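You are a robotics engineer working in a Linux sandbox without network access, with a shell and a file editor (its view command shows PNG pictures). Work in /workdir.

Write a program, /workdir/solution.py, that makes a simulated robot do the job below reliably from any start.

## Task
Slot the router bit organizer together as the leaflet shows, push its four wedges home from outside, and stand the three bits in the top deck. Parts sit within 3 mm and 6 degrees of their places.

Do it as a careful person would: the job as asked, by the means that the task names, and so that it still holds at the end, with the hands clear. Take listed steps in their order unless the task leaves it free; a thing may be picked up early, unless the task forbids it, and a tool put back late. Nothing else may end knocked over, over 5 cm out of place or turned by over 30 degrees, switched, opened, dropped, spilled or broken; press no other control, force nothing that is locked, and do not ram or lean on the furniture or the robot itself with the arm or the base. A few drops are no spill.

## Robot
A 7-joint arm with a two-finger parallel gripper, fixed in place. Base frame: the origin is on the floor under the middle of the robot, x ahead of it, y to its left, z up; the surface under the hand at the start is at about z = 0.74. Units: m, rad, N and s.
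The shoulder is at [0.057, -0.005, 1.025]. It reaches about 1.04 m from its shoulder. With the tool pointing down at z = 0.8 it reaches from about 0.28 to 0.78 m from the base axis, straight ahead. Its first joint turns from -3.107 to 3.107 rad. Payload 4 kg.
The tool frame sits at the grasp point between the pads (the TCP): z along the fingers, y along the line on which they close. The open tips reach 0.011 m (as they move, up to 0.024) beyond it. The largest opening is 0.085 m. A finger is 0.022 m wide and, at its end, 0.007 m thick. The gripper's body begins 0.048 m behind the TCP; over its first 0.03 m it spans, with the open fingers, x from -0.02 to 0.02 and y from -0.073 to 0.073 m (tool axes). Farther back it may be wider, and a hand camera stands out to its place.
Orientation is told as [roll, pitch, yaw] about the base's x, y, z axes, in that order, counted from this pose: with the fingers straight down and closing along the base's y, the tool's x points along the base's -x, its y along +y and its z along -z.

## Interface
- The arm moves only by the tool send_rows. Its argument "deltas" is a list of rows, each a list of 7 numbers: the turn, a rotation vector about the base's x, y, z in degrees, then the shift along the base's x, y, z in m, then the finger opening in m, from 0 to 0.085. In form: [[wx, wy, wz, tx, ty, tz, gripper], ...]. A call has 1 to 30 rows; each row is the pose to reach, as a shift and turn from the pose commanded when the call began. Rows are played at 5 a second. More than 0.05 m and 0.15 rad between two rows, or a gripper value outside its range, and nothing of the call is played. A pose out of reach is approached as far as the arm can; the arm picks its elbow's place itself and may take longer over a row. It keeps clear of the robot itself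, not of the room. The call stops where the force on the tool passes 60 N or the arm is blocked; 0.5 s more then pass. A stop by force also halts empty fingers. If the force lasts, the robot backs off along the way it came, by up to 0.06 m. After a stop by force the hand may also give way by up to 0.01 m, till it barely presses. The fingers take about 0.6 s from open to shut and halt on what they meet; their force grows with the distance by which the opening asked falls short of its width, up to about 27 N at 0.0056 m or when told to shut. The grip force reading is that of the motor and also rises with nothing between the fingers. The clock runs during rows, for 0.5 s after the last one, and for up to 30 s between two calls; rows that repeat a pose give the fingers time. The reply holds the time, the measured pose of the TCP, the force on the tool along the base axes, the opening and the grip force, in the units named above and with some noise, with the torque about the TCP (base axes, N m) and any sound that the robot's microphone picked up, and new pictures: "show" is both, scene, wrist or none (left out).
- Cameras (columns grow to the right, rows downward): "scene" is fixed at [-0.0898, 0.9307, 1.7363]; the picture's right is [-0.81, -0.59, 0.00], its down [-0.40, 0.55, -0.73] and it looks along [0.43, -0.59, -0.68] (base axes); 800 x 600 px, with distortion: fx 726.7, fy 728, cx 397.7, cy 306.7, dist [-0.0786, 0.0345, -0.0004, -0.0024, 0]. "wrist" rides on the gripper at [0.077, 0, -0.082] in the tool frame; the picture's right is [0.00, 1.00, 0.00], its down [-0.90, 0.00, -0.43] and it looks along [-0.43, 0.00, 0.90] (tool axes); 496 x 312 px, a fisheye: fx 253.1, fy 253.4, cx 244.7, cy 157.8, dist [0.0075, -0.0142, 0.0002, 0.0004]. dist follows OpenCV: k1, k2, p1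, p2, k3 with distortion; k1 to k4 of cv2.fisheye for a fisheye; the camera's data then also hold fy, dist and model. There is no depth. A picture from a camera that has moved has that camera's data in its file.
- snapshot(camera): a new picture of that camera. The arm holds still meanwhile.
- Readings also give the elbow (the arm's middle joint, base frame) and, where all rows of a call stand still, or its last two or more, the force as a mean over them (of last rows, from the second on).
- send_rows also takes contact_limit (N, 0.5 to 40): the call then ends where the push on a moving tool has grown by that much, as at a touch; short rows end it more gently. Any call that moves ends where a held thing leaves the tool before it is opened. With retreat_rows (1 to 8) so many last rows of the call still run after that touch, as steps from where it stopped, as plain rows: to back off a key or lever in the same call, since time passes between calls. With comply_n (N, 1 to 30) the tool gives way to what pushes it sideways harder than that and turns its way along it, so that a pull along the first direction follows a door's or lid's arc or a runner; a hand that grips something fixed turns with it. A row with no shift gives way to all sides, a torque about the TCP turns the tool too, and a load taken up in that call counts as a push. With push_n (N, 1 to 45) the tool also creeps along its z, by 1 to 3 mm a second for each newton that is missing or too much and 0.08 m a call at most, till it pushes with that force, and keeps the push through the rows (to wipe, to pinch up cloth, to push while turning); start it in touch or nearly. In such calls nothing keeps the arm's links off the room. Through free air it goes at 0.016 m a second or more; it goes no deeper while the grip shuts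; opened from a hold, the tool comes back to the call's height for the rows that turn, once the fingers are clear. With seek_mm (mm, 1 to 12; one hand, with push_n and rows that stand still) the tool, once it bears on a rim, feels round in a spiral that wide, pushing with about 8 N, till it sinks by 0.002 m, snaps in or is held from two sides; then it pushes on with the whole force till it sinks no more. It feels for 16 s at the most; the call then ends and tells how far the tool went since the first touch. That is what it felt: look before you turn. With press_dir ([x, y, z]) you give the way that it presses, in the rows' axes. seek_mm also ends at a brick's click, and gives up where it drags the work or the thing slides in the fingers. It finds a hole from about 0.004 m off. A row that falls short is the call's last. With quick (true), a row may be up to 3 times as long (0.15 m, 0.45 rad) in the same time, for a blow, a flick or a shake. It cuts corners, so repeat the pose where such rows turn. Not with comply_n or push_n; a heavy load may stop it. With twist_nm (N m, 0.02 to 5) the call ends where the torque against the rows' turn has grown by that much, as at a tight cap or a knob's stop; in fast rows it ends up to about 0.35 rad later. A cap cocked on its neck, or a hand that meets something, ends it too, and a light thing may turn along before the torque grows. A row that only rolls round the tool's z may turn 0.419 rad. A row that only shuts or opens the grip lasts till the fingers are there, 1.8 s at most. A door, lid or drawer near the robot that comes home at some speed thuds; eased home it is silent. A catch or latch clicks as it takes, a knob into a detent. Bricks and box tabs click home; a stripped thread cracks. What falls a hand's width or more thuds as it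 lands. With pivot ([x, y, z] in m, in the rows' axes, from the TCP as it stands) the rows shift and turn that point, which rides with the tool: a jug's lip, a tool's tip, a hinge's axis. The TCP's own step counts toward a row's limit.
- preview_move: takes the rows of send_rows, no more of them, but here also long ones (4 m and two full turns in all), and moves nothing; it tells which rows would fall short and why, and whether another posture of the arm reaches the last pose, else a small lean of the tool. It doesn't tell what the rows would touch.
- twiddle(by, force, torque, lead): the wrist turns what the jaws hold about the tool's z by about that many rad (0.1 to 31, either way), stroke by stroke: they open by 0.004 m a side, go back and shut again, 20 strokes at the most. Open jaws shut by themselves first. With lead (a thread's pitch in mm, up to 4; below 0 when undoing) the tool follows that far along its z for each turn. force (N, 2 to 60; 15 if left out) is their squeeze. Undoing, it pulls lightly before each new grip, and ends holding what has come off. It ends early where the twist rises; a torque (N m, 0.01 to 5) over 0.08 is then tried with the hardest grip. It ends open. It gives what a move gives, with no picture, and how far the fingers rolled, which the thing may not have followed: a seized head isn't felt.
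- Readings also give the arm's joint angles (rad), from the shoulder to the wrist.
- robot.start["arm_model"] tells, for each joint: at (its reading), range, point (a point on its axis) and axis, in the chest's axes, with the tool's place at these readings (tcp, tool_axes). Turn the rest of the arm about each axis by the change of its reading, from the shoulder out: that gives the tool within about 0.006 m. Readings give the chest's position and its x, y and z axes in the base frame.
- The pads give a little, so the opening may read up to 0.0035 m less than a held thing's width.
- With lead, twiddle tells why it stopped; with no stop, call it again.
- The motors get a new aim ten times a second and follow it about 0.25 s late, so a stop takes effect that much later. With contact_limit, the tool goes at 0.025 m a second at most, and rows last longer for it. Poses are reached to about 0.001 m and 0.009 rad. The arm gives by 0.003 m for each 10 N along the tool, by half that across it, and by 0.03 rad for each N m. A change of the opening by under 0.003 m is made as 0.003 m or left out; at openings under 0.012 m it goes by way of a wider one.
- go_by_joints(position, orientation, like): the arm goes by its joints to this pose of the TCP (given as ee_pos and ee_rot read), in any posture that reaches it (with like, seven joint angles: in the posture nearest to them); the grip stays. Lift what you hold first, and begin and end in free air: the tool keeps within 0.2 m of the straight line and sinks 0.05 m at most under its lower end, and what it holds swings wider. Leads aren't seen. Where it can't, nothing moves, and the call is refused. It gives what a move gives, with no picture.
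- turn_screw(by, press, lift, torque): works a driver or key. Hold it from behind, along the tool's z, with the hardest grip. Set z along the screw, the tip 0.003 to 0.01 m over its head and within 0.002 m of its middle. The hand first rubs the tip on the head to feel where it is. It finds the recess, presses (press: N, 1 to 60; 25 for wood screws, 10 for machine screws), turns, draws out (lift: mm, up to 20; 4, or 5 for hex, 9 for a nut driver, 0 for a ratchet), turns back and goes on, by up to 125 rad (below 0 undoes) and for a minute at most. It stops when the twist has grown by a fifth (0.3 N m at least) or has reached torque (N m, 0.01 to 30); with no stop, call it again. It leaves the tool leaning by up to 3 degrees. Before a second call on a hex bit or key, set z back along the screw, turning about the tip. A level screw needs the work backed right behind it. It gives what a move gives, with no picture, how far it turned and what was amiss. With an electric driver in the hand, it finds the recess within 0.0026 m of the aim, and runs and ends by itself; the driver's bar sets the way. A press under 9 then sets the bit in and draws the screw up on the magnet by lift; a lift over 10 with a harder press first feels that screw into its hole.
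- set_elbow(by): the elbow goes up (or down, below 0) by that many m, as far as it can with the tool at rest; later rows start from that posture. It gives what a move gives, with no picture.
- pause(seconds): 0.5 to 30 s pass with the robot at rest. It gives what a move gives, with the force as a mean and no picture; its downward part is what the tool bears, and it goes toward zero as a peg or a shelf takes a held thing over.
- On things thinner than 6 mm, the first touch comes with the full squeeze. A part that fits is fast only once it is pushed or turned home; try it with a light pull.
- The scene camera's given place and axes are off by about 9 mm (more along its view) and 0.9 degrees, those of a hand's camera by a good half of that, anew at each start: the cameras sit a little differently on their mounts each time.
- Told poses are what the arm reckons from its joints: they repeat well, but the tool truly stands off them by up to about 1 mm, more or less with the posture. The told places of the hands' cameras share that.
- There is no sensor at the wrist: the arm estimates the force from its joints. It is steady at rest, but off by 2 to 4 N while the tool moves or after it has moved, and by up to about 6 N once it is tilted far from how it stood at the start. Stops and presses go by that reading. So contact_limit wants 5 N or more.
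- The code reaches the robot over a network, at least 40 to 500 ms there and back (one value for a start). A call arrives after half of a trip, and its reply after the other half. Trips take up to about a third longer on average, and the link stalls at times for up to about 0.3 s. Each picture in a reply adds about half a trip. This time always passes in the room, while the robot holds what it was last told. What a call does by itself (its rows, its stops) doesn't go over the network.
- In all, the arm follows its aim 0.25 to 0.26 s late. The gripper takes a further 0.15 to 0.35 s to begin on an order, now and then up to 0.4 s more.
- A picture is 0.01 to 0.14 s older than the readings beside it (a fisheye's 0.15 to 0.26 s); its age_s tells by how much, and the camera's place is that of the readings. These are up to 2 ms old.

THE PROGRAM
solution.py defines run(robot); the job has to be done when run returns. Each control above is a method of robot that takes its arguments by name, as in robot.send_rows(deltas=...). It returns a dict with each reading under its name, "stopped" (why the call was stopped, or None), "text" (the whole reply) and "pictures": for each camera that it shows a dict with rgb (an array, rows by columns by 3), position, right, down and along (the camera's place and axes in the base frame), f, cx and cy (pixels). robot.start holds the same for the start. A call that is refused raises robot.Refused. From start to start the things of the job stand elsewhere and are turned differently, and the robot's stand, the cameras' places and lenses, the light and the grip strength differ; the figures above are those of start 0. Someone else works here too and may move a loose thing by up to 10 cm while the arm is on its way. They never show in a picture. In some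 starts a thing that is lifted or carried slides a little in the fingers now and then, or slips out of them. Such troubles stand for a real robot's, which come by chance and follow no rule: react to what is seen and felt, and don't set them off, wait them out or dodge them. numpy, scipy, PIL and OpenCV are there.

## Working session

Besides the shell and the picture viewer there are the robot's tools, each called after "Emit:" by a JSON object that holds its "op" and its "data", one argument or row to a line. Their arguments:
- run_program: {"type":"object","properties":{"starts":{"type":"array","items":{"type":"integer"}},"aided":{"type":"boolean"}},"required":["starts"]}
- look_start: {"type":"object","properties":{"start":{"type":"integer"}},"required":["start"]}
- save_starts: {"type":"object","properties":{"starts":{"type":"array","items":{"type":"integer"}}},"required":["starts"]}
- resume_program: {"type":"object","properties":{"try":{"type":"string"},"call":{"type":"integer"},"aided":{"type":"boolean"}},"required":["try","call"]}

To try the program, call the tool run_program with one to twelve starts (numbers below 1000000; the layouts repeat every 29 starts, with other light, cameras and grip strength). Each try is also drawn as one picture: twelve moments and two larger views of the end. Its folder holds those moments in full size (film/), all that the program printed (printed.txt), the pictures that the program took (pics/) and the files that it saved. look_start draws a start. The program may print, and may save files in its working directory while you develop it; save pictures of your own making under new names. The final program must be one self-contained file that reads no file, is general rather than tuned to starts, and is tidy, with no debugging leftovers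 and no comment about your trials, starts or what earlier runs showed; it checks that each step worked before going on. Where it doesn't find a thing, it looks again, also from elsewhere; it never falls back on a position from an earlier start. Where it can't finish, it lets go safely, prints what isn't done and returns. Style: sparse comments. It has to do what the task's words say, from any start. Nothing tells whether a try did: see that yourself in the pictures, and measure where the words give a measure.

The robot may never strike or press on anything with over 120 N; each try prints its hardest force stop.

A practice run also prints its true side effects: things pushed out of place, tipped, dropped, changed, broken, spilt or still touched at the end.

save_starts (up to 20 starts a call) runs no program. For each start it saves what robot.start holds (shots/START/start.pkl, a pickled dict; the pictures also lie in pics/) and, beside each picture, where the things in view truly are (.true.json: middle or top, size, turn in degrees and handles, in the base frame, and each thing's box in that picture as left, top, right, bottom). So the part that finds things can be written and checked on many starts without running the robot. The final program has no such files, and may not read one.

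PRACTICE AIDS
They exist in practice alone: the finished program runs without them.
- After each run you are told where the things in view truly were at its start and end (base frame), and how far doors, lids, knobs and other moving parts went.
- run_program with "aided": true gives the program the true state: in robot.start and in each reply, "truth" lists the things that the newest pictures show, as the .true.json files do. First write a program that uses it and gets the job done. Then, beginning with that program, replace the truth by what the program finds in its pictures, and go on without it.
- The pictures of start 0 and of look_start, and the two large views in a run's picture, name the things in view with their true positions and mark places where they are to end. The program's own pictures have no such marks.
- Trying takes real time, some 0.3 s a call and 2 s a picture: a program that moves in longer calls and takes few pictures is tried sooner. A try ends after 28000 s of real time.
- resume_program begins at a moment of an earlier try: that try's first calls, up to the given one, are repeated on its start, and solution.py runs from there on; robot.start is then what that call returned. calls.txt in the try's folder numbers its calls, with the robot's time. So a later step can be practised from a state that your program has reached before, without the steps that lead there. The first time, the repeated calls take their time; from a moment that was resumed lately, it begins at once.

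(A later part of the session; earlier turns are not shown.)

```bash
cd /workdir && ls && wc -l src/*.py && cat src/j_job.py
```

```text
build.py
cal0.npy
cal0.py
cal0b.npy
cb.py
cb0.pkl
cb1.pkl
colours.pkl
crops.py
dev.py
dims.py
dims2.py
dr.py
dr2.py
e1.py
e2.py
e3.py
e4.py
ed.py
ev.py
ex2.py
ex3.py
ex4.py
geo.py
hb.py
hb2.py
held.py
hook.py
k0.py
lg.sh
log.txt
m1.py
mont.py
o1.txt
o2.txt
p1.py
p2.py
p3.py
p4.py
p5.py
p6.py
pics
r1.py
res.py
runs
rv.py
sheet.py
shots
show.py
solution.py
src
src_v13
start0
t1.py
tr.py
v
zs.py
   75 src/a_base.py
  142 src/b_shapes.py
   72 src/c_camera.py
  202 src/d_fit.py
   79 src/e_parts.py
  213 src/f_find.py
  117 src/f_hunt.py
  142 src/g_arm.py
  222 src/h_plan.py
  665 src/j_job.py
 1929 total


# ---------------------------------------------------------------- the job

class Failed(Exception):
    """The job can't go on."""


class Slipped(Exception):
    """The part is no longer between the fingers."""


SURE = 0.42
# From a wedge's end to the inner face of its post, once it is home.
PINCHED = 0.030
# Prior spreads of fits: three shifts, then three turns.
SIZES = np.repeat([MM, DEG], 3)
IN_HAND = SIZES * [0.8, 0.4, 1.5, 0.25, 0.4, 0.25]
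GRIPPED = SIZES * [0.4, 0.4, 0.5, 0.25, 0.4, 0.25]
SLIDING = SIZES * [0.4, 0.4, 1.5, 0.25, 0.4, 0.25]
PIVOTING = SIZES * [0.5, 0.4, 0.5, 0.25, 1.0, 0.25]
AT_REST = SIZES * [0.8, 0.8, 0.5, 0.25, 0.25, 0.3]
PUSHED = SIZES * [3.2, 3.2, 0.5, 0.25, 0.25, 1.5]
PLAY = SIZES * [0.4, 0.4, 0.2, 0.1, 0.15, 0.3]
ASIDE = [(side * y, back) for y, back in ((0.055, 0.11), (0.04, 0.08), (0.03, BACK)) for side in (1, -1)]
# The moves that flat pads leave to a part between them.
IN_PLANE = np.array([1, 0, 1, 0, 1, 0])


def on_mat(T):
    return flat(*T[:2, 3], TABLE + 13.7 * MM, heading(T))


def downward(hand):
    """The turn about the closing axis from the fingers' direction to straight down."""
    return np.arctan2(-hand[2, 0], -hand[2, 2])


class Job:
    def __init__(self, robot):
        self.robot, self.arm = robot, Arm(robot)
        self.mount = np.zeros(6)
        self.colour = np.array([130.0, 155.0, 130.0])
        self.steps = leaflet_steps()
        self.slots = [slot for step in self.steps for slot in step]
        self.floor = self.fallen = None
        self.held = self.seat = self.seeming = self.lean = None
        self.loose, self.scenery = [], []
        self.plan = Plan((-0.5, -1.0), (1.05, 1.0), 0.004)
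        self.area = self.bare = None

    @property
    def built(self):
        return [self.floor] + [slot.body for slot in self.slots if slot.body] if self.floor else []

    @property
    def bodies(self):
        return self.built + self.loose + self.scenery

    def besides(self, *bodies):
        return [other for other in self.bodies if other not in bodies]

    def note(self, *a, **k):
        pass

    # ------------------------------------------------------------ looking

    def look(self):
        view = View(self.robot.snapshot(camera='wrist')['pictures']['wrist'], self.mount)
        view.hand = self.arm.pose
        view.covers = [hand_body(view.hand, self.arm.opening, self.held is not None)]
        colour = bench_colour(view)
        self.colour = self.colour if colour is None else colour
        view.tints = tints(view, self.colour)
        return view

    def travel(self, T, opening=None):
        """Go to a pose in free air, round whatever is known to be in the way."""
        arm = self.arm
        opening = arm.grip if opening is None else opening
        for attempt in range(4):
            held = (self.seat, np.array([[self.held.low, self.held.high]])) if self.held else None
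            room = Room(self.bodies)
            poses = plan_route(room, arm.aim, arm.joints[6], T, max(opening, arm.opening), held) + [T] * 2
            grips = np.where(np.arange(len(poses)) < min(3, len(poses) - 2), arm.grip, opening)
            arrived = arm.follow(poses, grips)
            self.check_hold()
            if arrived and abs(arm.joints[2]) < 0.6:
                return True
            if arm.stopped:
                arm.nudge(0.04 * EZ)
            elif not arrived:
                high = polar(arm.aim, arm.joints[6])
                arm.glide(unpolar(reachable(np.r_[high[:2], max(high[2], 0.98), high[3:]])))
                arm.jump(unpolar(reachable(np.r_[polar(T, 0)[:2], max(T[2, 3], 0.98), polar(T, 0)[3:]])))
            else:
                arm.jump(T)
                arrived = arm.glide(T)
                self.check_hold()
                return arrived
        return False

    def vantage(self, point, distance, spin, lean):
        """A hand pose from which the camera has the point before it, clear of the fingers."""
        azimuth = np.arctan2(point[1], point[0] - SHOULDER[0])
        T = hand_pose((0, 0, 0), azimuth + spin - np.pi, lean)
        sight = rotation(-EY * 19 * DEG) @ EZ
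        T[:3, 3] = point - T[:3, :3] @ (distance * sight + LENS)
        return unpolar(reachable(polar(T, spin)))

    def views_of(self, point, distance, count=3):
        """Pictures of a point from different sides."""
        views, side = [], self.side
        for spin, lean in [(side, -15 * DEG), (0, 10 * DEG), (-side, -15 * DEG)][:count]:
            for more in (0, 0.04, 0.08, 0.14):
                T = self.vantage(point, distance + more, spin, lean)
                if posture(T)[1] > 0.05 and Room(self.bodies).hand_gap([T], OPEN, 0.03) > 0.025:
                    if self.travel(T, None if self.held else OPEN):
                        views.append(self.look())
                    break
        return views

    @property
    def side(self):
        return QUARTER if self.arm.joints[6] > 0 else -QUARTER

    def scan(self, radius=0.48, height=1.04):
        """Pictures all along the bench."""
        scene = View(self.robot.start['pictures']['scene'], np.zeros(6))
        colour = bench_colour(scene)
        scene.tints = tints(scene, self.colour if colour is None else colour)
        seen = scene.on_level(np.argwhere(membership(scene, 'bench')[::6, ::6] > 0.5)[:, ::-1] * 6.0, TABLE) - SHOULDER
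        seen = seen[np.hypot(seen[:, 0], seen[:, 1]) < 0.85]
        first, last = np.percentile(np.arctan2(seen[:, 1], seen[:, 0]), [1, 99]) if len(seen) > 100 else (-1.2, 1.4)
        azimuths = np.linspace(first + 0.12, last - 0.12, max(6, int((last - first) / 0.36)))
        now = polar(self.arm.pose, 0)[0]
        views, side = [], self.side
        for azimuth in azimuths if abs(now - first) < abs(now - last) else azimuths[::-1]:
            if self.travel(unpolar([azimuth, radius, height, side / 6, 0, side]), OPEN):
                views.append(self.look())
        return views

    def seek(self, body, views, count=1, around=None, grounds=(TABLE + MM,)):
        """Up to count bodies like this one in the views, on the whole bench or around a point."""
        plan, allowed = self.plan, self.area
        if around is not None:
            plan = Plan(around[:2] - 0.36, around[:2] + 0.36, 0.004)
            allowed = np.linalg.norm(plan.xy - around[:2], axis=-1) < 0.25
        found = []
        for score, seen in search(body, views, self.besides(body), plan, allowed, 2 * count + 1, grounds):
            if score > SURE and len(found) < count and all(np.linalg.norm(seen.middle - o.middle) > 0.012 for o in found):
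                level_spin(seen)
                found.append(seen)
        return found

    def survey(self):
        views = self.scan()
        green = self.plan.mosaic(views, [membership(view, 'bench') for view in views], TABLE) > 0.5
        area = ndimage.binary_erosion(bench_area(green), iterations=3)
        area &= np.linalg.norm(self.plan.xy - SHOULDER[:2], axis=-1) < 0.92
        self.plan, self.area, self.bare = self.plan.cropped(area, green)
        found = self.seek(part('floor'), views) or self.seek(part('floor'), self.scan(0.56, 1.1))
        if not found:
            raise Failed('the floor plate was not found')
        self.floor = found[0]
        self.scenery = self.seek(part('leaflet'), views)
        views += self.calibrate()
        self.stock(views)

    def calibrate(self):
        """Find the hand camera's true mount from views of the floor plate from three sides."""
        for attempt in range(3):
            views = self.views_of(self.floor.middle, 0.26)
            self.mount[:] = 0
            self.floor.pose = on_mat(self.floor.pose)
            spreads = np.r_[10 * MM, 10 * MM, 0.5 * MM, 0.3 * DEG, 0.3 * DEG, 3 * DEG]
            fit = Fit([self.floor], [spreads], views, mount_spreads=np.r_[4 * MM, 4 * MM, 7 * MM, [0.6 * DEG] * 3],
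                      reaches=(10, 8, 5, 3, 2, 1.5))
            if len(views) == 3 and (fit.matched > 0.55 * fit.sighted).all():
                return views
            self.mount[:] = 0
            self.floor = (self.seek(self.floor, views[-1:], around=self.floor.middle)
                          or self.seek(self.floor, self.scan()) or [self.floor])[0]
        raise Failed('the floor plate could not be measured')

    def stock(self, views):
        """Find the rack, the parts and the other things on the bench."""
        self.scenery = []
        racked = group([part('rack')] + [part('cheek', shift(x, 0, 0.014)) for x in (-0.03, 0.03)])
        for rack in self.seek(racked, views):
            self.scenery.append(part('rack', rack.pose))
            self.loose += [part('cheek', rack.pose @ shift(x, 0, 0.014)) for x in (-0.03, 0.03)]
        for kind in ('deck', 'rail', 'block', 'leaflet', *BITS, 'wedge'):
            count = sum(slot.kind == kind for slot in self.slots)
            (self.loose if count else self.scenery).extend(self.seek(part(kind), views, max(count, 1)))
        if self.floor.pose[:2, 1] @ self.floor.pose[:2, 3] < 0:
            self.floor.pose = self.floor.pose @ turn(EZ, np.pi)

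    def confirm(self, body, views, others=(), lift=0.7 * MM, recent=1):
        """Refine a loose body in close views, trying other poses too; False if the recent ones don't show it."""
        known, last = self.besides(body), slice(-recent, None)
        fits = [Fit([seen], [resting(seen, lift, DEG * lift / (0.7 * MM))], views, known, reaches=(6, 4, 2.5, 1.5))
                for seen in map(body.at, [body.pose, *others])]
        fit = max(fits, key=lambda each: each.mean(each.clarity) + 0.04 * (each is fits[0]))
        seen, colour = fit.bodies[0], 0.8
        if body.kind in COLOURS and recent == 1:
            colour = overlap(seen, views[last], [evidence(views[-1], body.kind, known)])
        score = fit.mean(fit.clarity, 2, last) * (1 + colour) / 2
        self.note('conf', s=np.r_[score, fit.mean(fit.weakest, 2, last), colour, fits.index(fit)] / 1e3)
        if score < 0.37 or fit.mean(fit.weakest, 2, last) < 0.15:
            return False
        body.pose = seen.pose
        level_spin(body)
        return True

    def locate(self, body, views, around, radius):
        """The body as it lies in the views, on the bench or on other things, or None."""
        if body.radius > 0.05:
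            score, seen = hunt(body, views, self.bodies, around, radius)
            self.note('hunt', s=score / 1e3)
            if score > (0.52 if len(views) < 5 else SURE):
                return seen
        if body.kind in COLOURS:
            levels = [TABLE + MM] + [TABLE + z * MM for z in (13, 62, 96)]
            for grounds in (levels[:1], levels):
                for seen in self.seek(body, views, 1, around if radius < 0.5 else None, grounds):
                    return seen
        return None

    def refind(self, body):
        """Look for a body round where it was, then all over the bench; it is loose again if it is found."""
        self.loose = [other for other in self.loose if other is not body]
        around = np.r_[body.middle[:2], TABLE]
        views = self.views_of(around, 0.3)
        self.track(views)
        seen = self.locate(body, views, around, 0.3)
        for radius, stand in ((0.4, (0.48, 1.04)), (1.0, (0.6, 1.0))):
            if not seen:
                views = views[:3] + self.scan(*stand)
                seen = self.locate(body, views, around, radius)
        if seen:
            body.pose = seen.pose
            self.loose.append(body)
        return bool(seen)

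    def track(self, views, focus=(), shoved=False):
        """Refit the organizer as a whole, then the parts in focus within their play."""
        others = self.loose + self.scenery + ([self.held] if self.held else [])
        whole = group(self.built)

        def attempt(start, spreads, reaches, doubt):
            fit = Fit([whole.at(start)], [spreads], views, others, reaches=reaches, anchors=[on_mat(start)])
            return fit.mean(fit.weakest, 20) - doubt, fit.bodies[0].pose

        if not views:
            return False
        trials = [attempt(whole.pose, AT_REST, (2.5, 1.5), 0), attempt(whole.pose, PUSHED, (8, 5, 3, 1.5), 0.08)]
        if max(score for score, _ in trials) < (0.6 if shoved else 0.4):
            trials += [attempt(shift(x, y) @ whole.pose, PUSHED, (8, 5, 3, 1.5), 0.12)
                       for x, y in itertools.product(np.linspace(-0.018, 0.018, 5), repeat=2)]
        score, T = max(trials, key=lambda pair: pair[0])
        self.note('trk', s=np.array([trials[0][0], score, len(trials)]) / 1e3)
        if score < 0.38:
            return False
        self.carry_along(T)
        if focus:
            Fit([slot.body for slot in focus], [PLAY] * len(focus), views, others + self.built, reaches=(2.5, 1.5),
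                anchors=[self.frame(slot) @ slot.place for slot in focus])
        return True

    def carry_along(self, T):
        """Take the floor plate to be at T, with all that is built on it."""
        change = T @ inverse(self.floor.pose)
        for body in self.built:
            body.pose = change @ body.pose

    def relocate(self):
        """Find the organizer again after it has been shifted."""
        views = self.views_of(self.floor.middle, 0.3)
        if not self.track(views):
            views += self.scan()
            score, seen = hunt(self.floor, views, self.loose + self.scenery, self.floor.middle, 0.3)
            T = min((on_mat(seen.pose) @ half for half in HALF_TURNS), key=lambda T: apart(T, self.floor.pose)[1])
            self.carry_along(T if score > 0.3 else self.floor.pose)
            if not self.track(self.views_of(self.floor.middle, 0.3)):
                raise Failed('the organizer was lost from sight')

    def frame(self, slot):
        """The floor plate's pose as the places that this slot bears on tell it."""
        if not slot.parents:
            return self.floor.pose
        points = np.array([np.r_[parent.place[0, 3] if len(slot.parents) > 1 else slot.place[0, 3], slot.place[1:3, 3]]
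                           for parent in slot.parents])
        back = inverse(self.floor.pose)
        true = np.array([apply(back @ parent.body.pose @ inverse(parent.place), point)
                         for parent, point in zip(slot.parents, points)])
        yaw = np.arctan2(*(true[-1] - true[0])[1::-1]) if len(points) > 1 else 0
< truncated lines 367-433 >
            arm.glide(T, 0.005, contact_limit=8)
        return apart(arm.pose, T)[0] < 3 * MM

    def back_out(self, opening):
        self.arm.fingers(opening)
        self.arm.glide(backed(self.arm.aim, BACK), 0.012)

    def take(self, body, grasp):
        """Grip a body and lift it; False if it has to be planned for anew."""
        arm = self.arm
        views = self.approach(body, grasp)
        if not views:
            return False
        if self.reach_in(body.pose @ grasp.seat, grasp.opening) and self.confirm(body, views + [self.look()]):
            offset = untwist(inverse(arm.pose) @ body.pose @ grasp.seat) * IN_PLANE
            arm.fingers(0)
            if -0.004 < arm.opening - grasp.width < 0.002:
                self.held, self.seat, self.lean = body, twist(offset) @ inverse(grasp.seat), downward(arm.pose)
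                score, change = self.fit_held(self.look(), self.seat, IN_HAND)
                self.note('gripped', d=untwist(change) / SIZES / 1e3, s=score / 1e3)
                if score > 0.3:
                    self.seeming, self.seat = change @ self.seat, twist(untwist(change) * (1 - IN_PLANE)) @ self.seat
                    self.loose.remove(body)
                    arm.nudge(0.025 * EZ, 0.008)
                    self.check_hold()
                    return True
                self.held = None
        self.back_out(grasp.opening)
        return False

    def let_go(self, opening):
        self.check_hold()
        self.loose.append(self.held)
        self.held = None
        self.back_out(opening)

    def spots(self, body, count=3):
        """Bare places on the bench, within easy reach and near the body."""
        taken = ~(self.bare & self.area)
        cloud = np.vstack([other.cloud[::5, :2] for other in self.besides(body)])
        taken |= cKDTree(cloud).query(self.plan.xy, distance_upper_bound=0.01)[0] < 0.01
        space = ndimage.distance_transform_edt(~taken) * self.plan.cell - body.radius
        cost = (np.linalg.norm(self.plan.xy - body.middle[:2], axis=-1) + 12 * np.maximum(0.04 - space, 0)
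                + 3 * np.maximum(np.abs(np.linalg.norm(self.plan.xy, axis=-1) - 0.55) - 0.05, 0))
        for _ in range(count):
            spot = self.plan.xy.reshape(-1, 2)[cost.argmin()]
            cost[np.linalg.norm(self.plan.xy - spot, axis=-1) < 0.08] = np.inf
            yield spot

    def set_down(self, goal, opening):
        body = self.held
        self.travel(goal.before(0.035) @ inverse(self.seat))
        self.watch_hold(self.look())
        if self.arm.glide(goal.before(0.012) @ inverse(self.seat), 0.005, contact_limit=8):
            self.arm.glide(goal.before(-0.002) @ inverse(self.seat), 0.002, contact_limit=7)
        self.let_go(opening)
        body.pose = shift(z=max(0, TABLE - body.cloud[:, 2].min())) @ body.pose
        level_spin(body)

    # ------------------------------------------------------------ fitting a part

    def goal_now(self, goal):
        return min(slot_goals(goal.slot, self.frame(goal.slot)), key=lambda g: apart(g.pose, goal.pose)[1])

    def sight(self, goal, pushed):
        """Look at the held part and its slot; the goal as it stands now, or None if the part isn't made out."""
        for attempt in range(3):
            view = self.look()
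            if not self.watch_hold(view, pushed or attempt > 0):
                self.arm.nudge(-0.012 * goal.way, 0.005)
            elif self.track([view], goal.slot.parents, pushed):
                return self.goal_now(goal)
            else:
                self.arm.nudge(-goal.way * max(0, goal.travel + 0.012 - self.shortfall(goal)), 0.005)
                self.relocate()
                self.bring(self.goal_now(goal))
        return None

    def bring(self, goal):
        self.travel(shift(z=0.02) @ goal.before(0.012) @ inverse(self.seat))

    def shortfall(self, goal):
        self.check_hold()
        return (goal.pose[:3, 3] - self.held.pose[:3, 3]) @ goal.way

    def swaying(self, axes, width, count):
        """Offsets that swing or circle across the floor plate's axes, and end in the middle."""
        phase = np.arange(1, count + 1)[:, None] * np.pi / 3 + [0, QUARTER][:len(axes)]
        size = width * np.minimum(np.linspace(0.5, 1.2, count), np.arange(count)[::-1] / 2)[:, None]
        return size * np.sin(phase) @ axes @ self.floor.pose[:3, :3].T

    def push(self, goal, start):
        """Push on from the start pose till the part is stopped or a little past its goal.

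        A long part would only turn in the fingers if one end caught, so it sways as it passes each rim.
        """
        short = (goal.pose - start @ self.seat)[:3, 3] @ goal.way
        poses = [start] * 2
        for depth, axes in goal.slot.rims if self.held.kind in ('rail', 'deck') else []:
            if short > depth + 3 * MM:
                steps = np.linspace(1.5, -4, 20)[:, None] * MM + depth
                zone = [pose(move) @ start for move in (short - steps) * goal.way + self.swaying(axes, 1.3 * MM, 20)]
                poses += between(poses[-1], zone[0], 0.003) + zone[1:]
        end = pose(goal.way * (short + 3 * MM - goal.slot.left)) @ start
        self.arm.follow(poses + between(poses[-1], end, 0.003) + [end], contact_limit=10)
        self.note('push', short=self.shortfall(goal), off=self.floor.pose[:3, :3].T @ (self.held.pose - goal.pose)[:3, 3],
                      rot=rotvec(inverse(goal.pose) @ self.held.pose) / DEG / 1e3)
        return self.shortfall(goal)

    def wiggle(self, goal, width):
        """Bear lightly on the rim that has caught the part, and feel from side to side."""
        short = self.shortfall(goal)
        axes = next((axes for depth, axes in goal.slot.rims[::-1] if short < depth + 3 * MM), goal.slot.rims[0][1])
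        moves = np.linspace(-0.5, 2.1, 29)[:, None] * MM * goal.way + self.swaying(axes, width, 29)
        self.arm.follow([pose(move) @ self.arm.aim for move in moves])
        self.check_hold()

    def insert(self, goal):
        """Bring the held part to its slot and push it in; False if it won't go."""
        arm, left, pushed, tried = self.arm, goal.slot.left, False, False
        lift = shift(z=0.7 * MM * (self.held.kind == 'wedge'))
        self.bring(goal)
        for attempt in range(12):
            tried = tried or pushed
            goal = self.sight(goal, tried)
            if not goal:
                return False
            astray, short = goal.miss(self.held)
            self.note('miss', astray=astray, short=short)
            if pushed and astray < 3 * MM and short < left + min(8 * MM, 0.4 * (goal.travel - left)):
                return True
            hover = lift @ goal.before(0.004) @ inverse(self.seat)
            distance, angle = apart(arm.pose, hover)
            pushed = distance < 3 * MM and angle < DEG
            if pushed:
                short, width = self.push(goal, hover), 1.4 * MM
                while short > left + 3 * MM and width < 3 * MM:
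                    self.wiggle(goal, width)
                    before, short = short, self.push(goal, arm.aim)
                    width += 0.7 * MM * (before - short < 4 * MM)
            elif not arm.glide(hover, 0.004, contact_limit=8) and self.held.kind == 'wedge' and short > goal.travel:
                self.check_hold()
                sag = max(0, (self.held.pose - goal.pose)[2, 3])
                self.note('SAG', sag=sag)
                self.seat = inverse(arm.pose) @ shift(z=-sag) @ self.held.pose
            self.check_hold()
        return False

    def inspect(self, body, goal, opening):
        """Measure a part that has just been let go in its slot."""
        views = [self.look()]
        if self.stand_off(backed(self.arm.aim, -BACK), opening, ASIDE):
            views.append(self.look())
        short = goal.miss(body)[1] if goal.slot.left else 0
        self.track(views, goal.slot.parents)
        body.pose = self.goal_now(goal).before(short - goal.travel)
        if not self.confirm(body, views, lift=2 * MM, recent=len(views)):
            self.refind(body)

    def pinch_home(self, slot, body, short):
        """Push a wedge in from outside, with the other finger behind its post; how far short it then is."""
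        arm, width = self.arm, PINCHED + short
        body.pose = self.frame(slot) @ slot.place @ shift(short)
        grips = either_way([(22 - width / 2 / MM, 0, 15)], EX, width / MM, 0, 4)
        grasp = plan_grasp(body, [Goal(body.pose)], self.bodies, grips, 20)
        if not (grasp and self.travel(backed(body.pose @ grasp.seat, BACK), grasp.opening)):
            return short
        self.track([self.look()], slot.parents)
        home = self.frame(slot) @ slot.place
        if self.reach_in(home @ shift(short) @ grasp.seat, grasp.opening):
            gaps = np.repeat(np.linspace(short, 0, int(short / 0.004) + 1), 2)
            arm.follow([home @ shift((short + gap) / 2) @ grasp.seat for gap in gaps], gaps + PINCHED + 3 * MM)
            arm.glide(home @ shift(short / 2) @ grasp.seat)
            arm.fingers(0)
            short = arm.opening - PINCHED
        self.note('pinch', opening=arm.opening)
        self.back_out(max(arm.opening, PINCHED) + 0.012)
        body.pose = home @ shift(short)
        return short

    def adopt(self, slots):
        """Count a part that is in one of the slots as built, a wedge once it is home; False if there's none."""
        for slot, body in itertools.product(slots, self.loose):
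            if body.kind == slot.kind:
                astray, short = min(goal.miss(body) for goal in slot_goals(slot, self.frame(slot)))
                if slot.left and astray < 7 * MM and -4 * MM < short < slot.travel:
                    short = self.pinch_home(slot, body, short) if short > 1.5 * MM else short
                    if short < -4 * MM:
                        self.refind(body)
                elif astray > 3 * MM or abs(short) > 2.5 * MM:
                    continue
                self.note('adopt', slot.name, astray=astray, short=short)
                if -4 * MM < short < 2.5 * MM:
                    self.loose.remove(body)
                    body.pose, slot.body = self.frame(slot) @ slot.place, body
                return True
        return False

    def plan_detour(self, body, goals, bodies):
        """A grasp that sets the body down so that it can be taken to a goal from there, or at least stands better."""
        rests = RESTS[body.kind][:3]
        stops = []
        for spot, rest, yaw in itertools.product(self.spots(body), rests, np.arange(8) * np.pi / 4):
            there = body.at(turn(EZ, yaw) @ rest)
            stops.append(Goal(pose(np.r_[spot - there.middle[:2], TABLE - there.cloud[:, 2].min()]) @ there.pose))
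        first = None
        for attempt in range(12):
            grasp = plan_grasp(body, stops, bodies, limit=20)
            if not grasp:
                break
            there = body.at(grasp.goal.pose)
            if plan_grasp(there, goals, self.besides(body) + [there], limit=12):
                return grasp
            first = first or grasp
            stops = [stop for stop in stops if np.abs(stop.pose[2, :3] - there.pose[2, :3]).max() > 0.1
                     or attempt % 4 < 3 and apart(stop.pose, there.pose)[1] > 0.1]
        return first

    def choose(self, slots):
        """The body and grasp that serve one of the slots best; a fallen part comes first, as it may be in the way."""
        goals = {body: [goal for slot in slots if slot.kind == body.kind for goal in slot_goals(slot, self.frame(slot))]
                 for body in self.loose if body.kind in [slot.kind for slot in slots]}
        for bodies in ([body for body in goals if body is self.fallen], goals):
            for planner in (plan_grasp, self.plan_detour):
                plans = [(body, grasp) for body in bodies for grasp in [planner(body, goals[body], self.bodies)] if grasp]
                if plans:
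                    return min(plans, key=lambda plan: plan[1].cost)
        raise Failed(f'the {slots[0].kind} lies where it cannot be gripped')

    def fill(self, slots):
        """Work towards filling one of the slots."""
        if self.adopt(slots):
            return
        if not any(body.kind == slot.kind for body in self.loose for slot in slots):
            if not any(self.refind(part(kind, self.floor.pose)) for kind in sorted({slot.kind for slot in slots})):
                raise Failed(f'the {slots[0].kind} was not found')
            return
        body, grasp = self.choose(slots)
        goal, origin = grasp.goal, Goal(body.pose)
        try:
            if not self.take(body, grasp):
                return
            if not goal.slot:
                self.set_down(goal, grasp.release)
            elif self.insert(goal):
                self.let_go(grasp.release)
                self.inspect(body, self.goal_now(goal), grasp.release)
            else:
                self.note('PARK')
                self.arm.nudge(-goal.way * max(0, goal.travel + 0.012 - self.shortfall(goal)), 0.005)
                self.set_down(origin, grasp.opening)
        except Failed:
            self.set_down(origin, grasp.opening)
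            raise
        except Slipped:
            self.note('SLIPPED')
            self.held, self.fallen = None, body
            self.arm.fingers(grasp.release)
            self.arm.glide(backed(self.arm.aim, BACK), 0.012)
            self.refind(body)

    def audit(self):
        """Look the organizer over; wedges and bits count as loose until they are found in their places again."""
        views = self.views_of(self.floor.middle + 0.06 * EZ, 0.24)
        if not self.track(views):
            return self.relocate()
        for slot in self.slots:
            if slot.body.radius < 0.05:
                body, slot.body = slot.body, None
                self.loose.append(body)
                if not self.confirm(body, views, lift=2 * MM, recent=len(views)):
                    self.refind(body)

    def build(self):
        for step in self.steps:
            for attempt in itertools.count():
                slots = [slot for slot in step if not slot.body]
                if not slots:
                    break
                if attempt > 8 + 4 * len(step):
                    raise Failed(f'the {slots[0].name} would not go in')
                self.fill(slots)

    def withdraw(self):
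        here = polar(self.arm.aim, self.arm.joints[6])
        self.travel(unpolar([here[0], 0.48, 1.05, 0, 0, self.side]), OPEN)


def run(robot):
    job = Job(robot)
    try:
        job.survey()
        job.build()
        job.audit()
        job.build()
    except (Failed, Slipped) as reason:
        print(f'Stopped: {reason}.')
    job.held = None
    job.withdraw()
    missing = [slot.name for slot in job.slots if not slot.body]
    print('Not done: ' + ', '.join(missing) if missing else 'The organizer is built and the bits stand in it.')
```

```bash
cd /workdir && sed -n 288,368p src/j_job.py
```

```text
    def frame(self, slot):
        """The floor plate's pose as the places that this slot bears on tell it."""
        if not slot.parents:
            return self.floor.pose
        points = np.array([np.r_[parent.place[0, 3] if len(slot.parents) > 1 else slot.place[0, 3], slot.place[1:3, 3]]
                           for parent in slot.parents])
        back = inverse(self.floor.pose)
        true = np.array([apply(back @ parent.body.pose @ inverse(parent.place), point)
                         for parent, point in zip(slot.parents, points)])
        yaw = np.arctan2(*(true[-1] - true[0])[1::-1]) if len(points) > 1 else 0
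        return self.floor.pose @ flat(*true.mean(0), yaw) @ pose(-points.mean(0))

    # ------------------------------------------------------------ holding

    def check_hold(self):
        if self.held:
            self.held.pose = self.arm.pose @ self.seat
            if self.arm.opening < 0.005 or 'left the tool' in (self.arm.stopped or ''):
                raise Slipped(f'the {self.held.kind} slipped')

    def fit_held(self, view, seat, spreads, frame=np.eye(4)):
        """How clearly the held part shows near a seat, and its change from there (tool frame)."""
        held = Body(self.held.kind, [Placed(solid, inverse(frame) @ seat) for solid in self.held.solids], view.hand @ frame)
        fit = Fit([held], [spreads], [view], reaches=(4, 2.5, 1.5))
        return fit.clarity[0, 0], inverse(view.hand) @ held.pose @ inverse(frame)

    def watch_hold(self, view, pushed=False):
        """Follow the part where it has slid down the pads, or turned on them under a push; False if it's not made out.

        A wedge shows too little between the fingers; its height is felt instead.
        """
        if self.held.kind == 'wedge':
            return True
        large, now = self.held.radius > 0.05, downward(view.hand)
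        pads = shift(z=0.012)
        starts = [(pads, np.eye(4), GRIPPED, 0.02 if pushed else 0.06)]
        starts += [(pads @ turn(EY, lean), shift(z=slide * MM), SLIDING, 0) for slide in range(3, 34 if large else 16, 3)
                   for lean in np.linspace(now, self.lean, 1 + int(abs(now - self.lean) / 0.25))]
        starts += [(pads, turn(EY, angle * DEG), PIVOTING, 0) for angle in range(-14, 15, 2) if pushed and large]
        trials = []
        for frame, move, spreads, bonus in starts:
            start = frame @ move @ inverse(frame)
            score, change = self.fit_held(view, start @ self.seeming, spreads, frame)
            trials.append((score + bonus, twist(untwist(change @ start) * IN_PLANE)))
        score, change = max(trials, key=lambda pair: pair[0])
        self.note('inhand', d=untwist(change) / SIZES / 1e3, s=np.array([trials[0][0], score]) / 1e3)
        if score > 0.45 and moved(change @ self.seat, self.seat, self.held) > 1.8 * MM:
            self.note('SLID')
            self.seat, self.seeming = change @ self.seat, change @ self.seeming
        self.check_hold()
        return score > 0.45

    def stand_off(self, T, opening, offsets):
        """Go to the first free one of some places beside and behind a hand pose."""
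        room = Room(self.bodies)
        stands = [(T @ shift(y=y, z=-back), width) for y, back in offsets for width in (OPEN, max(0.06, opening))]
        free = (stand for stand in stands if posture(stand[0])[1] > 0.1 and room.hand_gap(stand[:1], stand[1], 0.01) > 0.007)
        return self.travel(*next(free, (backed(T, BACK), opening)))

    def approach(self, body, grasp):
        """Look at a body from the side and from above; the views, or None if it has to be planned for anew."""
        planned, views = body.pose, []
        for offsets in (ASIDE, [(0, BACK)]):
            if not self.stand_off(body.pose @ grasp.seat, grasp.opening, offsets):
                return None
            views.append(self.look())
            if not self.confirm(body, views, lookalikes(body)):
                self.refind(body)
                return None
            if moved(planned, body.pose, body) > 0.008:
                return None
        return views

    def reach_in(self, T, opening):
        arm = self.arm
        arm.fingers(opening)
        if arm.glide(backed(T, 0.03), contact_limit=10):
            arm.glide(T, 0.005, contact_limit=8)
        return apart(arm.pose, T)[0] < 3 * MM

    def back_out(self, opening):
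```

```bash
cd /workdir && cat src/h_plan.py src/g_arm.py
```

```text
# ---------------------------------------------------------------- planning grasps and ways

def either_way(centres, axis, width, cost, depth=8):
    return [(centre, axis * sign, width, depth, cost) for centre in centres for sign in (1, -1)]


# Pad centre, closing axis, width, how far the tips may pass the centre (mm), and a cost.
GRIPS = {
    'cheek': either_way([(0, 8, 58)], EX, 12, 0, 12) + either_way([(0, -22, 26), (0, 40, 56)], EX, 12, 2, 12)
    + either_way([(0, 31.5, 56)], EY, 60, 1) + either_way([(0, 31, 84), (0, -28.4, 52)], EY, 26, 2)
    + either_way([(0, y, 35) for y in (9, 55)], EZ, 70, 2)
    + either_way([(0, y, -4) for y in (-32, 32)], EY, 24, 4),
    'rail': [((-28, 0, 22), EY, 12, 12, 0), ((28, 0, 22), -EY, 12, 12, 0)]
    + either_way([(x, 0, 22) for x in (-48, 0, 48)], EY, 12, 1.2, 12)
    + either_way([(x, 0, 20) for x in (-90, 90)], EY, 12, 5, 12)
    + either_way([(x, 0, 8) for x in (-90.75, 90.75)], EX, 18.5, 5) + either_way([(0, 0, 17.5)], EZ, 35, 3),
    'deck': either_way([(0, 0, 6)], EY, 46, 0) + either_way([(x, 0, 6) for x in (-21, 21)], EY, 46, 0.6)
    + either_way([(x, 0, 6) for x in (-50, 50)], EY, 46, 3) + either_way([(21, 0, 6)], EZ, 12, 3)
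    + either_way([(x, 0, 6) for x in (-92.75, 92.75)], EX, 22.5, 6),
    'wedge': either_way([(17.5, 0, 10)], EY, 12, 0) + either_way([(x, 0, 10) for x in (13, 21)], EY, 12, 0.8)
    + either_way([(13, 0, 14)], EX, 18, 2, 3.5) + either_way([(13, 0, 10)], EZ, 20, 2),
    **{bit: [((0, 0, 35), rotation(EZ * a * DEG) @ EX, width, 8, 0) for a in range(0, 360, 15)]
       for bit, width in zip(BITS, (25, 19, 16))},
}
BACK = 0.05


def backed(T, distance):
    return T @ shift(z=-distance)


def box_gap(points, boxes, far):
    gap = far
    for low, high in boxes:
        near = points[(points[:, 2] > low[2] - gap) & (points[:, 2] < high[2] + gap)]
        if len(near):
            gap = min(gap, np.sqrt((np.maximum(np.maximum(low - near, near - high), 0) ** 2).sum(1).min()))
    return gap


class Room:
    """The bench and the bodies on it, as obstacles."""

    def __init__(self, bodies):
        self.clouds = [body.cloud for body in bodies]
        self.bounds = np.array([(cloud.min(0), cloud.max(0)) for cloud in self.clouds]).reshape(-1, 2, 3)

    def gap(self, T, boxes, far):
        """Clearance, up to far, of boxes in the frame T."""
        corners = apply(T, boxes[:, CORNERS, [0, 1, 2]])
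        low, high = corners.min(1)[:, None] - far, corners.max(1)[:, None] + far
        near = ((low < self.bounds[:, 1]) & (high > self.bounds[:, 0])).all(-1)
        gap = min(far, corners[..., 2].min() - TABLE)
        for k in np.nonzero(near.any(0))[0]:
            if gap > 0:
                gap = box_gap(apply(inverse(T), self.clouds[k]), boxes[near[:, k]], gap)
        return gap

    def hand_gap(self, poses, opening, gap=3 * MM):
        boxes = gripper(opening)
        for T in poses:
            gap = self.gap(T, boxes, gap) if gap > 0 else gap
        return gap


class Goal:
    """Where a part is to end, and the straight way by which it gets there."""

    def __init__(self, T, way=-EZ, travel=0.0, seat=None, slot=None):
        self.pose, self.way, self.travel, self.seat, self.slot = T, way, travel, seat, slot

    def before(self, distance):
        return pose(-self.way * (self.travel + distance)) @ self.pose

    def miss(self, body):
        """How far a body is off the way to this goal, and how far short of it."""
        short = (apply(self.pose, (body.low + body.high) / 2) - body.middle) @ self.way
        return moved(self.before(short - self.travel), body.pose, body), short


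class Grasp:
    """`seat` is the hand's pose in the part's frame."""

    def __init__(self, seat, width, opening, release, goal, cost):
        self.seat, self.width, self.opening, self.release = seat, width, opening, release
        self.goal, self.cost = goal, cost


def lean_cost(z):
    return (np.arccos(np.clip(-z[2], -1, 1)) / (25 * DEG)) ** 2


def candidates(body, goals, grips):
    """Grasps that come from above both where the body is and at a goal, cheapest first."""
    found = []
    R = body.pose[:3, :3]
    own = apply(inverse(body.pose), body.cloud)
    grounds = [(own @ g.pose[2, :3]).min() if g.seat is None else g.seat for g in goals]
    for centre, y, width, depth, cost in grips:
        if abs(R[2] @ y) > 0.7:
            continue
        centre, width = np.array(centre) * MM, width * MM
        down = unit(-R[2] + y * (R[2] @ y))
        square = min((s * e for e in np.eye(3) for s in (1, -1) if abs(e @ y) < 1e-6), key=lambda e: -e @ down)
        for lean in np.arange(-60, 61, 7.5):
            z = rotation(y * lean * DEG) @ square
            x = np.cross(y, z)

            def room(up, ground):
                return (centre @ up - ground - 2.5 * MM - 11 * MM * abs(x @ up)) / max(-z @ up, 0.1)

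            here = min(depth * MM, room(R[2], (own @ R[2]).min()))
            for goal, ground in zip(goals, grounds):
                up = goal.pose[2, :3]
                if max(z @ up, z @ R[2]) < -0.45 and abs(y @ up) < 0.3:
                    for less in (0, 3 * MM):
                        reach = min(here, room(up, ground)) - less
                        seat = pose(centre + z * (reach - tip_reach(width)), np.c_[x, y, z])
                        # A wedge is best guided with the camera over the organizer.
                        blind = 0.5 * (x @ goal.pose[:3, :3].T @ goal.way < 0 and goal.way[2] > -0.5)
                        price = cost + blind + lean_cost(R @ z) + lean_cost([0, 0, z @ up]) + 60 * (depth * MM - reach) + 200 * less
                        if reach > -7 * MM:
                            found.append((price, seat, width, goal))
    return sorted(found, key=lambda entry: entry[0])


def reach_cost(poses):
    margin = min(posture(T)[1] for T in poses)
    return np.inf if margin < 0.05 else 12 * max(0, 0.45 - margin) ** 2


def opening_cost(room, poses, width, plays):
    """The best opening for fingers that come or go along the poses, with its cost."""
    best = np.inf, 0
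    for play in plays:
        opening = min(width + 2 * play, OPEN)
        gap = room.hand_gap(poses, opening)
        if gap > 0.8 * MM:
            best = min(best, (max(2.4 * MM / gap - 1, 0) + 0.1 * (plays[0] - play) / MM, opening))
        if gap > 2.0 * MM:
            break
    return best


def plan_grasp(body, goals, bodies, grips=None, limit=14.0):
    """The cheapest grasp that can take the body and bring it to one of the goals, or None."""
    here, there = Room(bodies), Room([other for other in bodies if other is not body])
    best, known = None, {}

    def judge(room, T, width, plays, passed):
        key = room is here, (T + 0.123).round(4).tobytes()
        if key not in known:
            poses = [backed(T, d) for d in (0, 0.012, 0.027, BACK)] + passed
            cost = reach_cost([T, *poses[3:], shift(z=0.025) @ poses[-1]])
            extra, opening = opening_cost(room, poses, width, np.array(plays) * MM) if cost < limit else (0, 0)
            known[key] = cost + extra, opening, posture(T)[0][6]
        return known[key]

    for price, seat, width, goal in candidates(body, goals, grips or GRIPS[body.kind]):
        if price >= limit:
            break
        start = body.pose @ seat
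        taking, opening, roll = judge(here, start, width, (9, 6, 4, 2.2), [start])
        if price + taking < limit:
            passed = [goal.before(d) @ seat for d in (0, 0.015)]
            leaving, release, end_roll = judge(there, goal.pose @ seat, width, (6, 4, 2.2), passed)
            price += taking + leaving + 0.04 * abs(roll - end_roll)
            if price < limit:
                best, limit = Grasp(seat, width, opening, release, goal, price), price
    return best


def slot_goals(slot, frame):
    return [Goal(frame @ slot.place @ S, frame[:3, :3] @ slot.way, slot.travel, slot.seat if S[2, 2] > 0 else None, slot)
            for S in SYMMETRIES.get(slot.kind, [np.eye(4)])]


def reachable(c):
    """The polar pose, drawn in as far as the arm's reach asks."""
    c = c.copy()
    while c[1] > 0.45 and posture(unpolar(c))[1] < 0.12:
        c[1] -= 0.01
    return c


def routes(a, b):
    yield [a, b]
    for height in (0.86, 0.92, 0.98, 1.06):
        for radius in (None, 0.52):
            ends = [reachable(np.r_[c[:2], max(c[2], height), c[3:]]) for c in (a, b)]
            middle = [np.r_[c[0], min(c[1], radius), c[2], 0, 0, c[5]] for c in ends] if radius else []
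            yield [a, ends[0], *middle, ends[1], b]


def plan_route(room, start, roll, end, opening, held=None):
    """Row poses from start to end that keep the hand, and a held (seat, box), clear of the room."""
    boxes, wanted = gripper(opening), 0.03

    def gap(T):
        hand = room.gap(T, boxes, wanted)
        return min(hand, room.gap(T @ held[0], held[1], wanted)) if held else hand

    spares = [(T[:3, 3], gap(T) - MM) for T in (start, end)]
    best = -np.inf, None
    for stops in routes(polar(start, roll), polar(end, posture(end)[0][6])):
        poses = [T for a, b in zip(stops, stops[1:]) for T in sweep(a, b, 0.35)]
        joints, margins = zip(*map(posture, [start] + poses + [end]))
        score = 0.0
        if min(margins) < min(0.02, margins[0], margins[-1]) or np.abs(np.diff(joints[1:], axis=0)).max(initial=0) > 1:
            score = -0.02
        for T in poses[::-1]:
            if score > best[0]:
                need = min(wanted, *(spare + 0.3 * np.linalg.norm(T[:3, 3] - p) for p, spare in spares))
                free = gap(T)
                score = min(score, free - need - (0.03 if free < min(MM, need) else 0))
        if score > best[0]:
            best = score, stops
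        if score > -MM:
            break
    return [T for a, b in zip(best[1], best[1][1:]) for T in sweep(a, b)]


# ---------------------------------------------------------------- arm

DOWN = np.diag([-1.0, 1.0, -1.0])
SHOULDER = np.array([0.06, 0.0, 1.025])
UPPER_ARM, FOREARM, WRIST = 0.4208, 0.3143, 0.3095
JOINT_LIMITS = np.array([3.05, 2.19, 3.05, 2.53, 3.05, 2.04, 3.05])
OPEN = 0.085
LENS = np.array([0.077, 0.0, -0.082])


def hand_pose(position, yaw, lean=0.0):
    """Fingers down; the camera looks along yaw, and lean tips the fingers that way too."""
    return pose(position, rotation(EZ * yaw) @ rotation(-EY * lean) @ DOWN)


def euler(T):
    R = T[:3, :3] @ DOWN
    return [np.arctan2(R[2, 1], R[2, 2]), -np.arcsin(np.clip(R[2, 0], -1, 1)), np.arctan2(R[1, 0], R[0, 0])]


def posture(T):
    """Elbow-up joint angles for a hand pose and their least room to a limit; below 0 it's out of reach."""
    w = T[:3, 3] - WRIST * T[:3, 2] - SHOULDER
    span = np.linalg.norm(w)
    bend = np.arccos(np.clip((span ** 2 - UPPER_ARM ** 2 - FOREARM ** 2) / (2 * UPPER_ARM * FOREARM), -1, 1))
    q1 = np.arctan2(w[1], w[0])
    q2 = np.arccos(w[2] / span) - np.arctan2(FOREARM * np.sin(bend), UPPER_ARM + FOREARM * np.cos(bend))
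    M = (rotation(EZ * q1) @ rotation(EY * (q2 + bend))).T @ T[:3, :3] * [-1, -1, 1]
    q = np.array([q1, q2, 0, bend, -np.arctan2(M[1, 2], M[0, 2]), np.arccos(np.clip(M[2, 2], -1, 1)),
                  -np.arctan2(M[2, 1], -M[2, 0])])
    stretch = (UPPER_ARM + FOREARM - span) * 10
    return q, min((JOINT_LIMITS - np.abs(q)).min(), stretch, q[5] - 0.15, 1.9 - abs(q[4]))


def tip_reach(opening):
    return -0.033 + np.sqrt(0.0575 ** 2 - (opening / 2 - 0.0057) ** 2)


def gripper(opening):
    """The hand and wrist as boxes in the tool frame, each as its low and high corner."""
    half, tip = opening / 2 / MM, tip_reach(opening) / MM
    finger = [(11, half, half + 8, tip - 14, tip), (11, half, half + 15, tip - 37, tip - 14),
              (14, half + 1, half + 25, tip - 45, tip - 37), (20, half + 1, half + 32, -62, tip - 45)]
    wide = max(half + 32, 64)
    boxes = [((-x, y0, z0), (x, y1, z1)) for x, a, b, z0, z1 in finger for y0, y1 in ((a, b), (-b, -a))]
    boxes += [((-22, -wide, -80), (22, wide, -48)), ((-44, -64, -130), (44, 64, -80)),
              ((40, -27, -130), (102, 27, -68)), ((-48, -48, -330), (48, 48, -130)), ((0, -47, -200), (90, 47, -130))]
    return np.array(boxes) * MM


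def hand_body(T, opening, holding):
    """What the hand hides from its camera."""
    boxes = gripper(opening)[:9] / MM + [[-1.5], [1.5]]
    if holding:
        boxes[:8:2, 0, 1] += 2.5
        boxes[1:8:2, 1, 1] -= 2.5
    return Body('hand', [block(*box.T) for box in boxes], T)


def between(A, B, step=0.04, swing=0.12):
    """Poses along the straight way from A to B, without A."""
    move, spin = B[:3, 3] - A[:3, 3], rotvec(B[:3, :3] @ A[:3, :3].T)
    n = int(max(1, np.ceil(np.linalg.norm(move) / step), np.ceil(np.linalg.norm(spin) / swing)))
    return [pose(A[:3, 3] + move * t, rotation(spin * t) @ A[:3, :3]) for t in np.arange(1, n + 1) / n]


def polar(T, roll):
    """A hand pose as azimuth, radius, height, tilt (2) and spin, with the spin nearest to that wrist roll."""
    x, y = T[:2, 3] - SHOULDER[:2]
    azimuth = np.arctan2(y, x)
    R = rotation(-EZ * azimuth) @ T[:3, :3] @ DOWN
    tilt = unit(np.cross(EZ, R[:, 2])) * np.arccos(np.clip(R[2, 2], -1, 1))
    spin = roll + wrap(heading(rotation(-tilt) @ R) + np.pi - roll)
    return np.array([azimuth, np.hypot(x, y), T[2, 3], tilt[0], tilt[1], spin])


def unpolar(c):
    R = rotation(EZ * c[0]) @ rotation([c[3], c[4], 0]) @ rotation(EZ * (c[5] - np.pi)) @ DOWN
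    return pose((SHOULDER[0] + c[1] * np.cos(c[0]), c[1] * np.sin(c[0]), c[2]), R)


def sweep(a, b, pace=1.0):
    """Row poses from one polar pose to another, with short steps at both ends."""
    marks = [unpolar(a + (b - a) * t) for t in np.linspace(0, 1, 9)]
    length, angle = np.max([apart(A, B) for A, B in zip(marks, marks[1:])], 0) * 8
    n = int(np.ceil(max(length / 0.042, angle / 0.13) / pace - 0.01))
    return [unpolar(a + (b - a) * min((k + 0.4) / (n - 0.2), 1)) for k in range(n + 1)] if n else []


class Arm:
    """`aim` is the pose last commanded, which rows count from; `pose` is the measured one."""

    def __init__(self, robot):
        self.robot = robot
        self.grip = OPEN
        self.note(robot.start)
        self.aim = self.pose

    def note(self, reply):
        roll, pitch, yaw = reply['ee_rot']
        self.pose = pose(reply['ee_pos'], rotation(EZ * yaw) @ rotation(EY * pitch) @ rotation(EX * roll) @ DOWN)
        self.joints = np.array(reply['joint angles'])
        self.force = np.array(reply['force'])
        self.opening = reply['opening']
        self.stopped = reply['stopped']

    def follow(self, poses, grips=None, **options):
        """Play poses as rows; False if the arm was stopped or fell short."""
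        grips = np.full(len(poses), self.grip) if grips is None else grips
        for first in range(0, len(poses), 30):
            rows = [[*(rotvec(T[:3, :3] @ self.aim[:3, :3].T) / DEG), *(T[:3, 3] - self.aim[:3, 3]), grip]
                    for T, grip in zip(poses[first:first + 30], grips[first:])]
            self.note(self.robot.send_rows(deltas=np.round(rows, 6).tolist(), **options))
            self.aim, self.grip = poses[first + len(rows) - 1], rows[-1][6]
            distance, angle = apart(self.aim, self.pose)
            if self.stopped or distance > 6 * MM or angle > 2.5 * DEG:
                self.aim = self.pose
                return False
            if not options:
                self.aim = self.aim @ twist(0.3 * untwist(inverse(self.aim) @ self.pose))
        return True

    def glide(self, T, step=0.02, **options):
        return self.follow(between(self.aim, T, step, min(0.12, step * 6)) + [T], **options)

    def nudge(self, move, step=0.02, **options):
        return self.glide(pose(move) @ self.aim, step, **options)

    def jump(self, T):
        """Go by the joints into the elbow-up posture."""
        try:
            self.note(self.robot.go_by_joints(position=T[:3, 3].tolist(), orientation=[float(a) for a in euler(T)],
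                                              like=posture(T)[0].tolist()))
        except self.robot.Refused:
            return False
        self.aim = self.pose
        return not self.stopped

    def fingers(self, opening):
        self.follow([self.aim] * 2, [float(np.clip(opening, 0, OPEN))] * 2)
```

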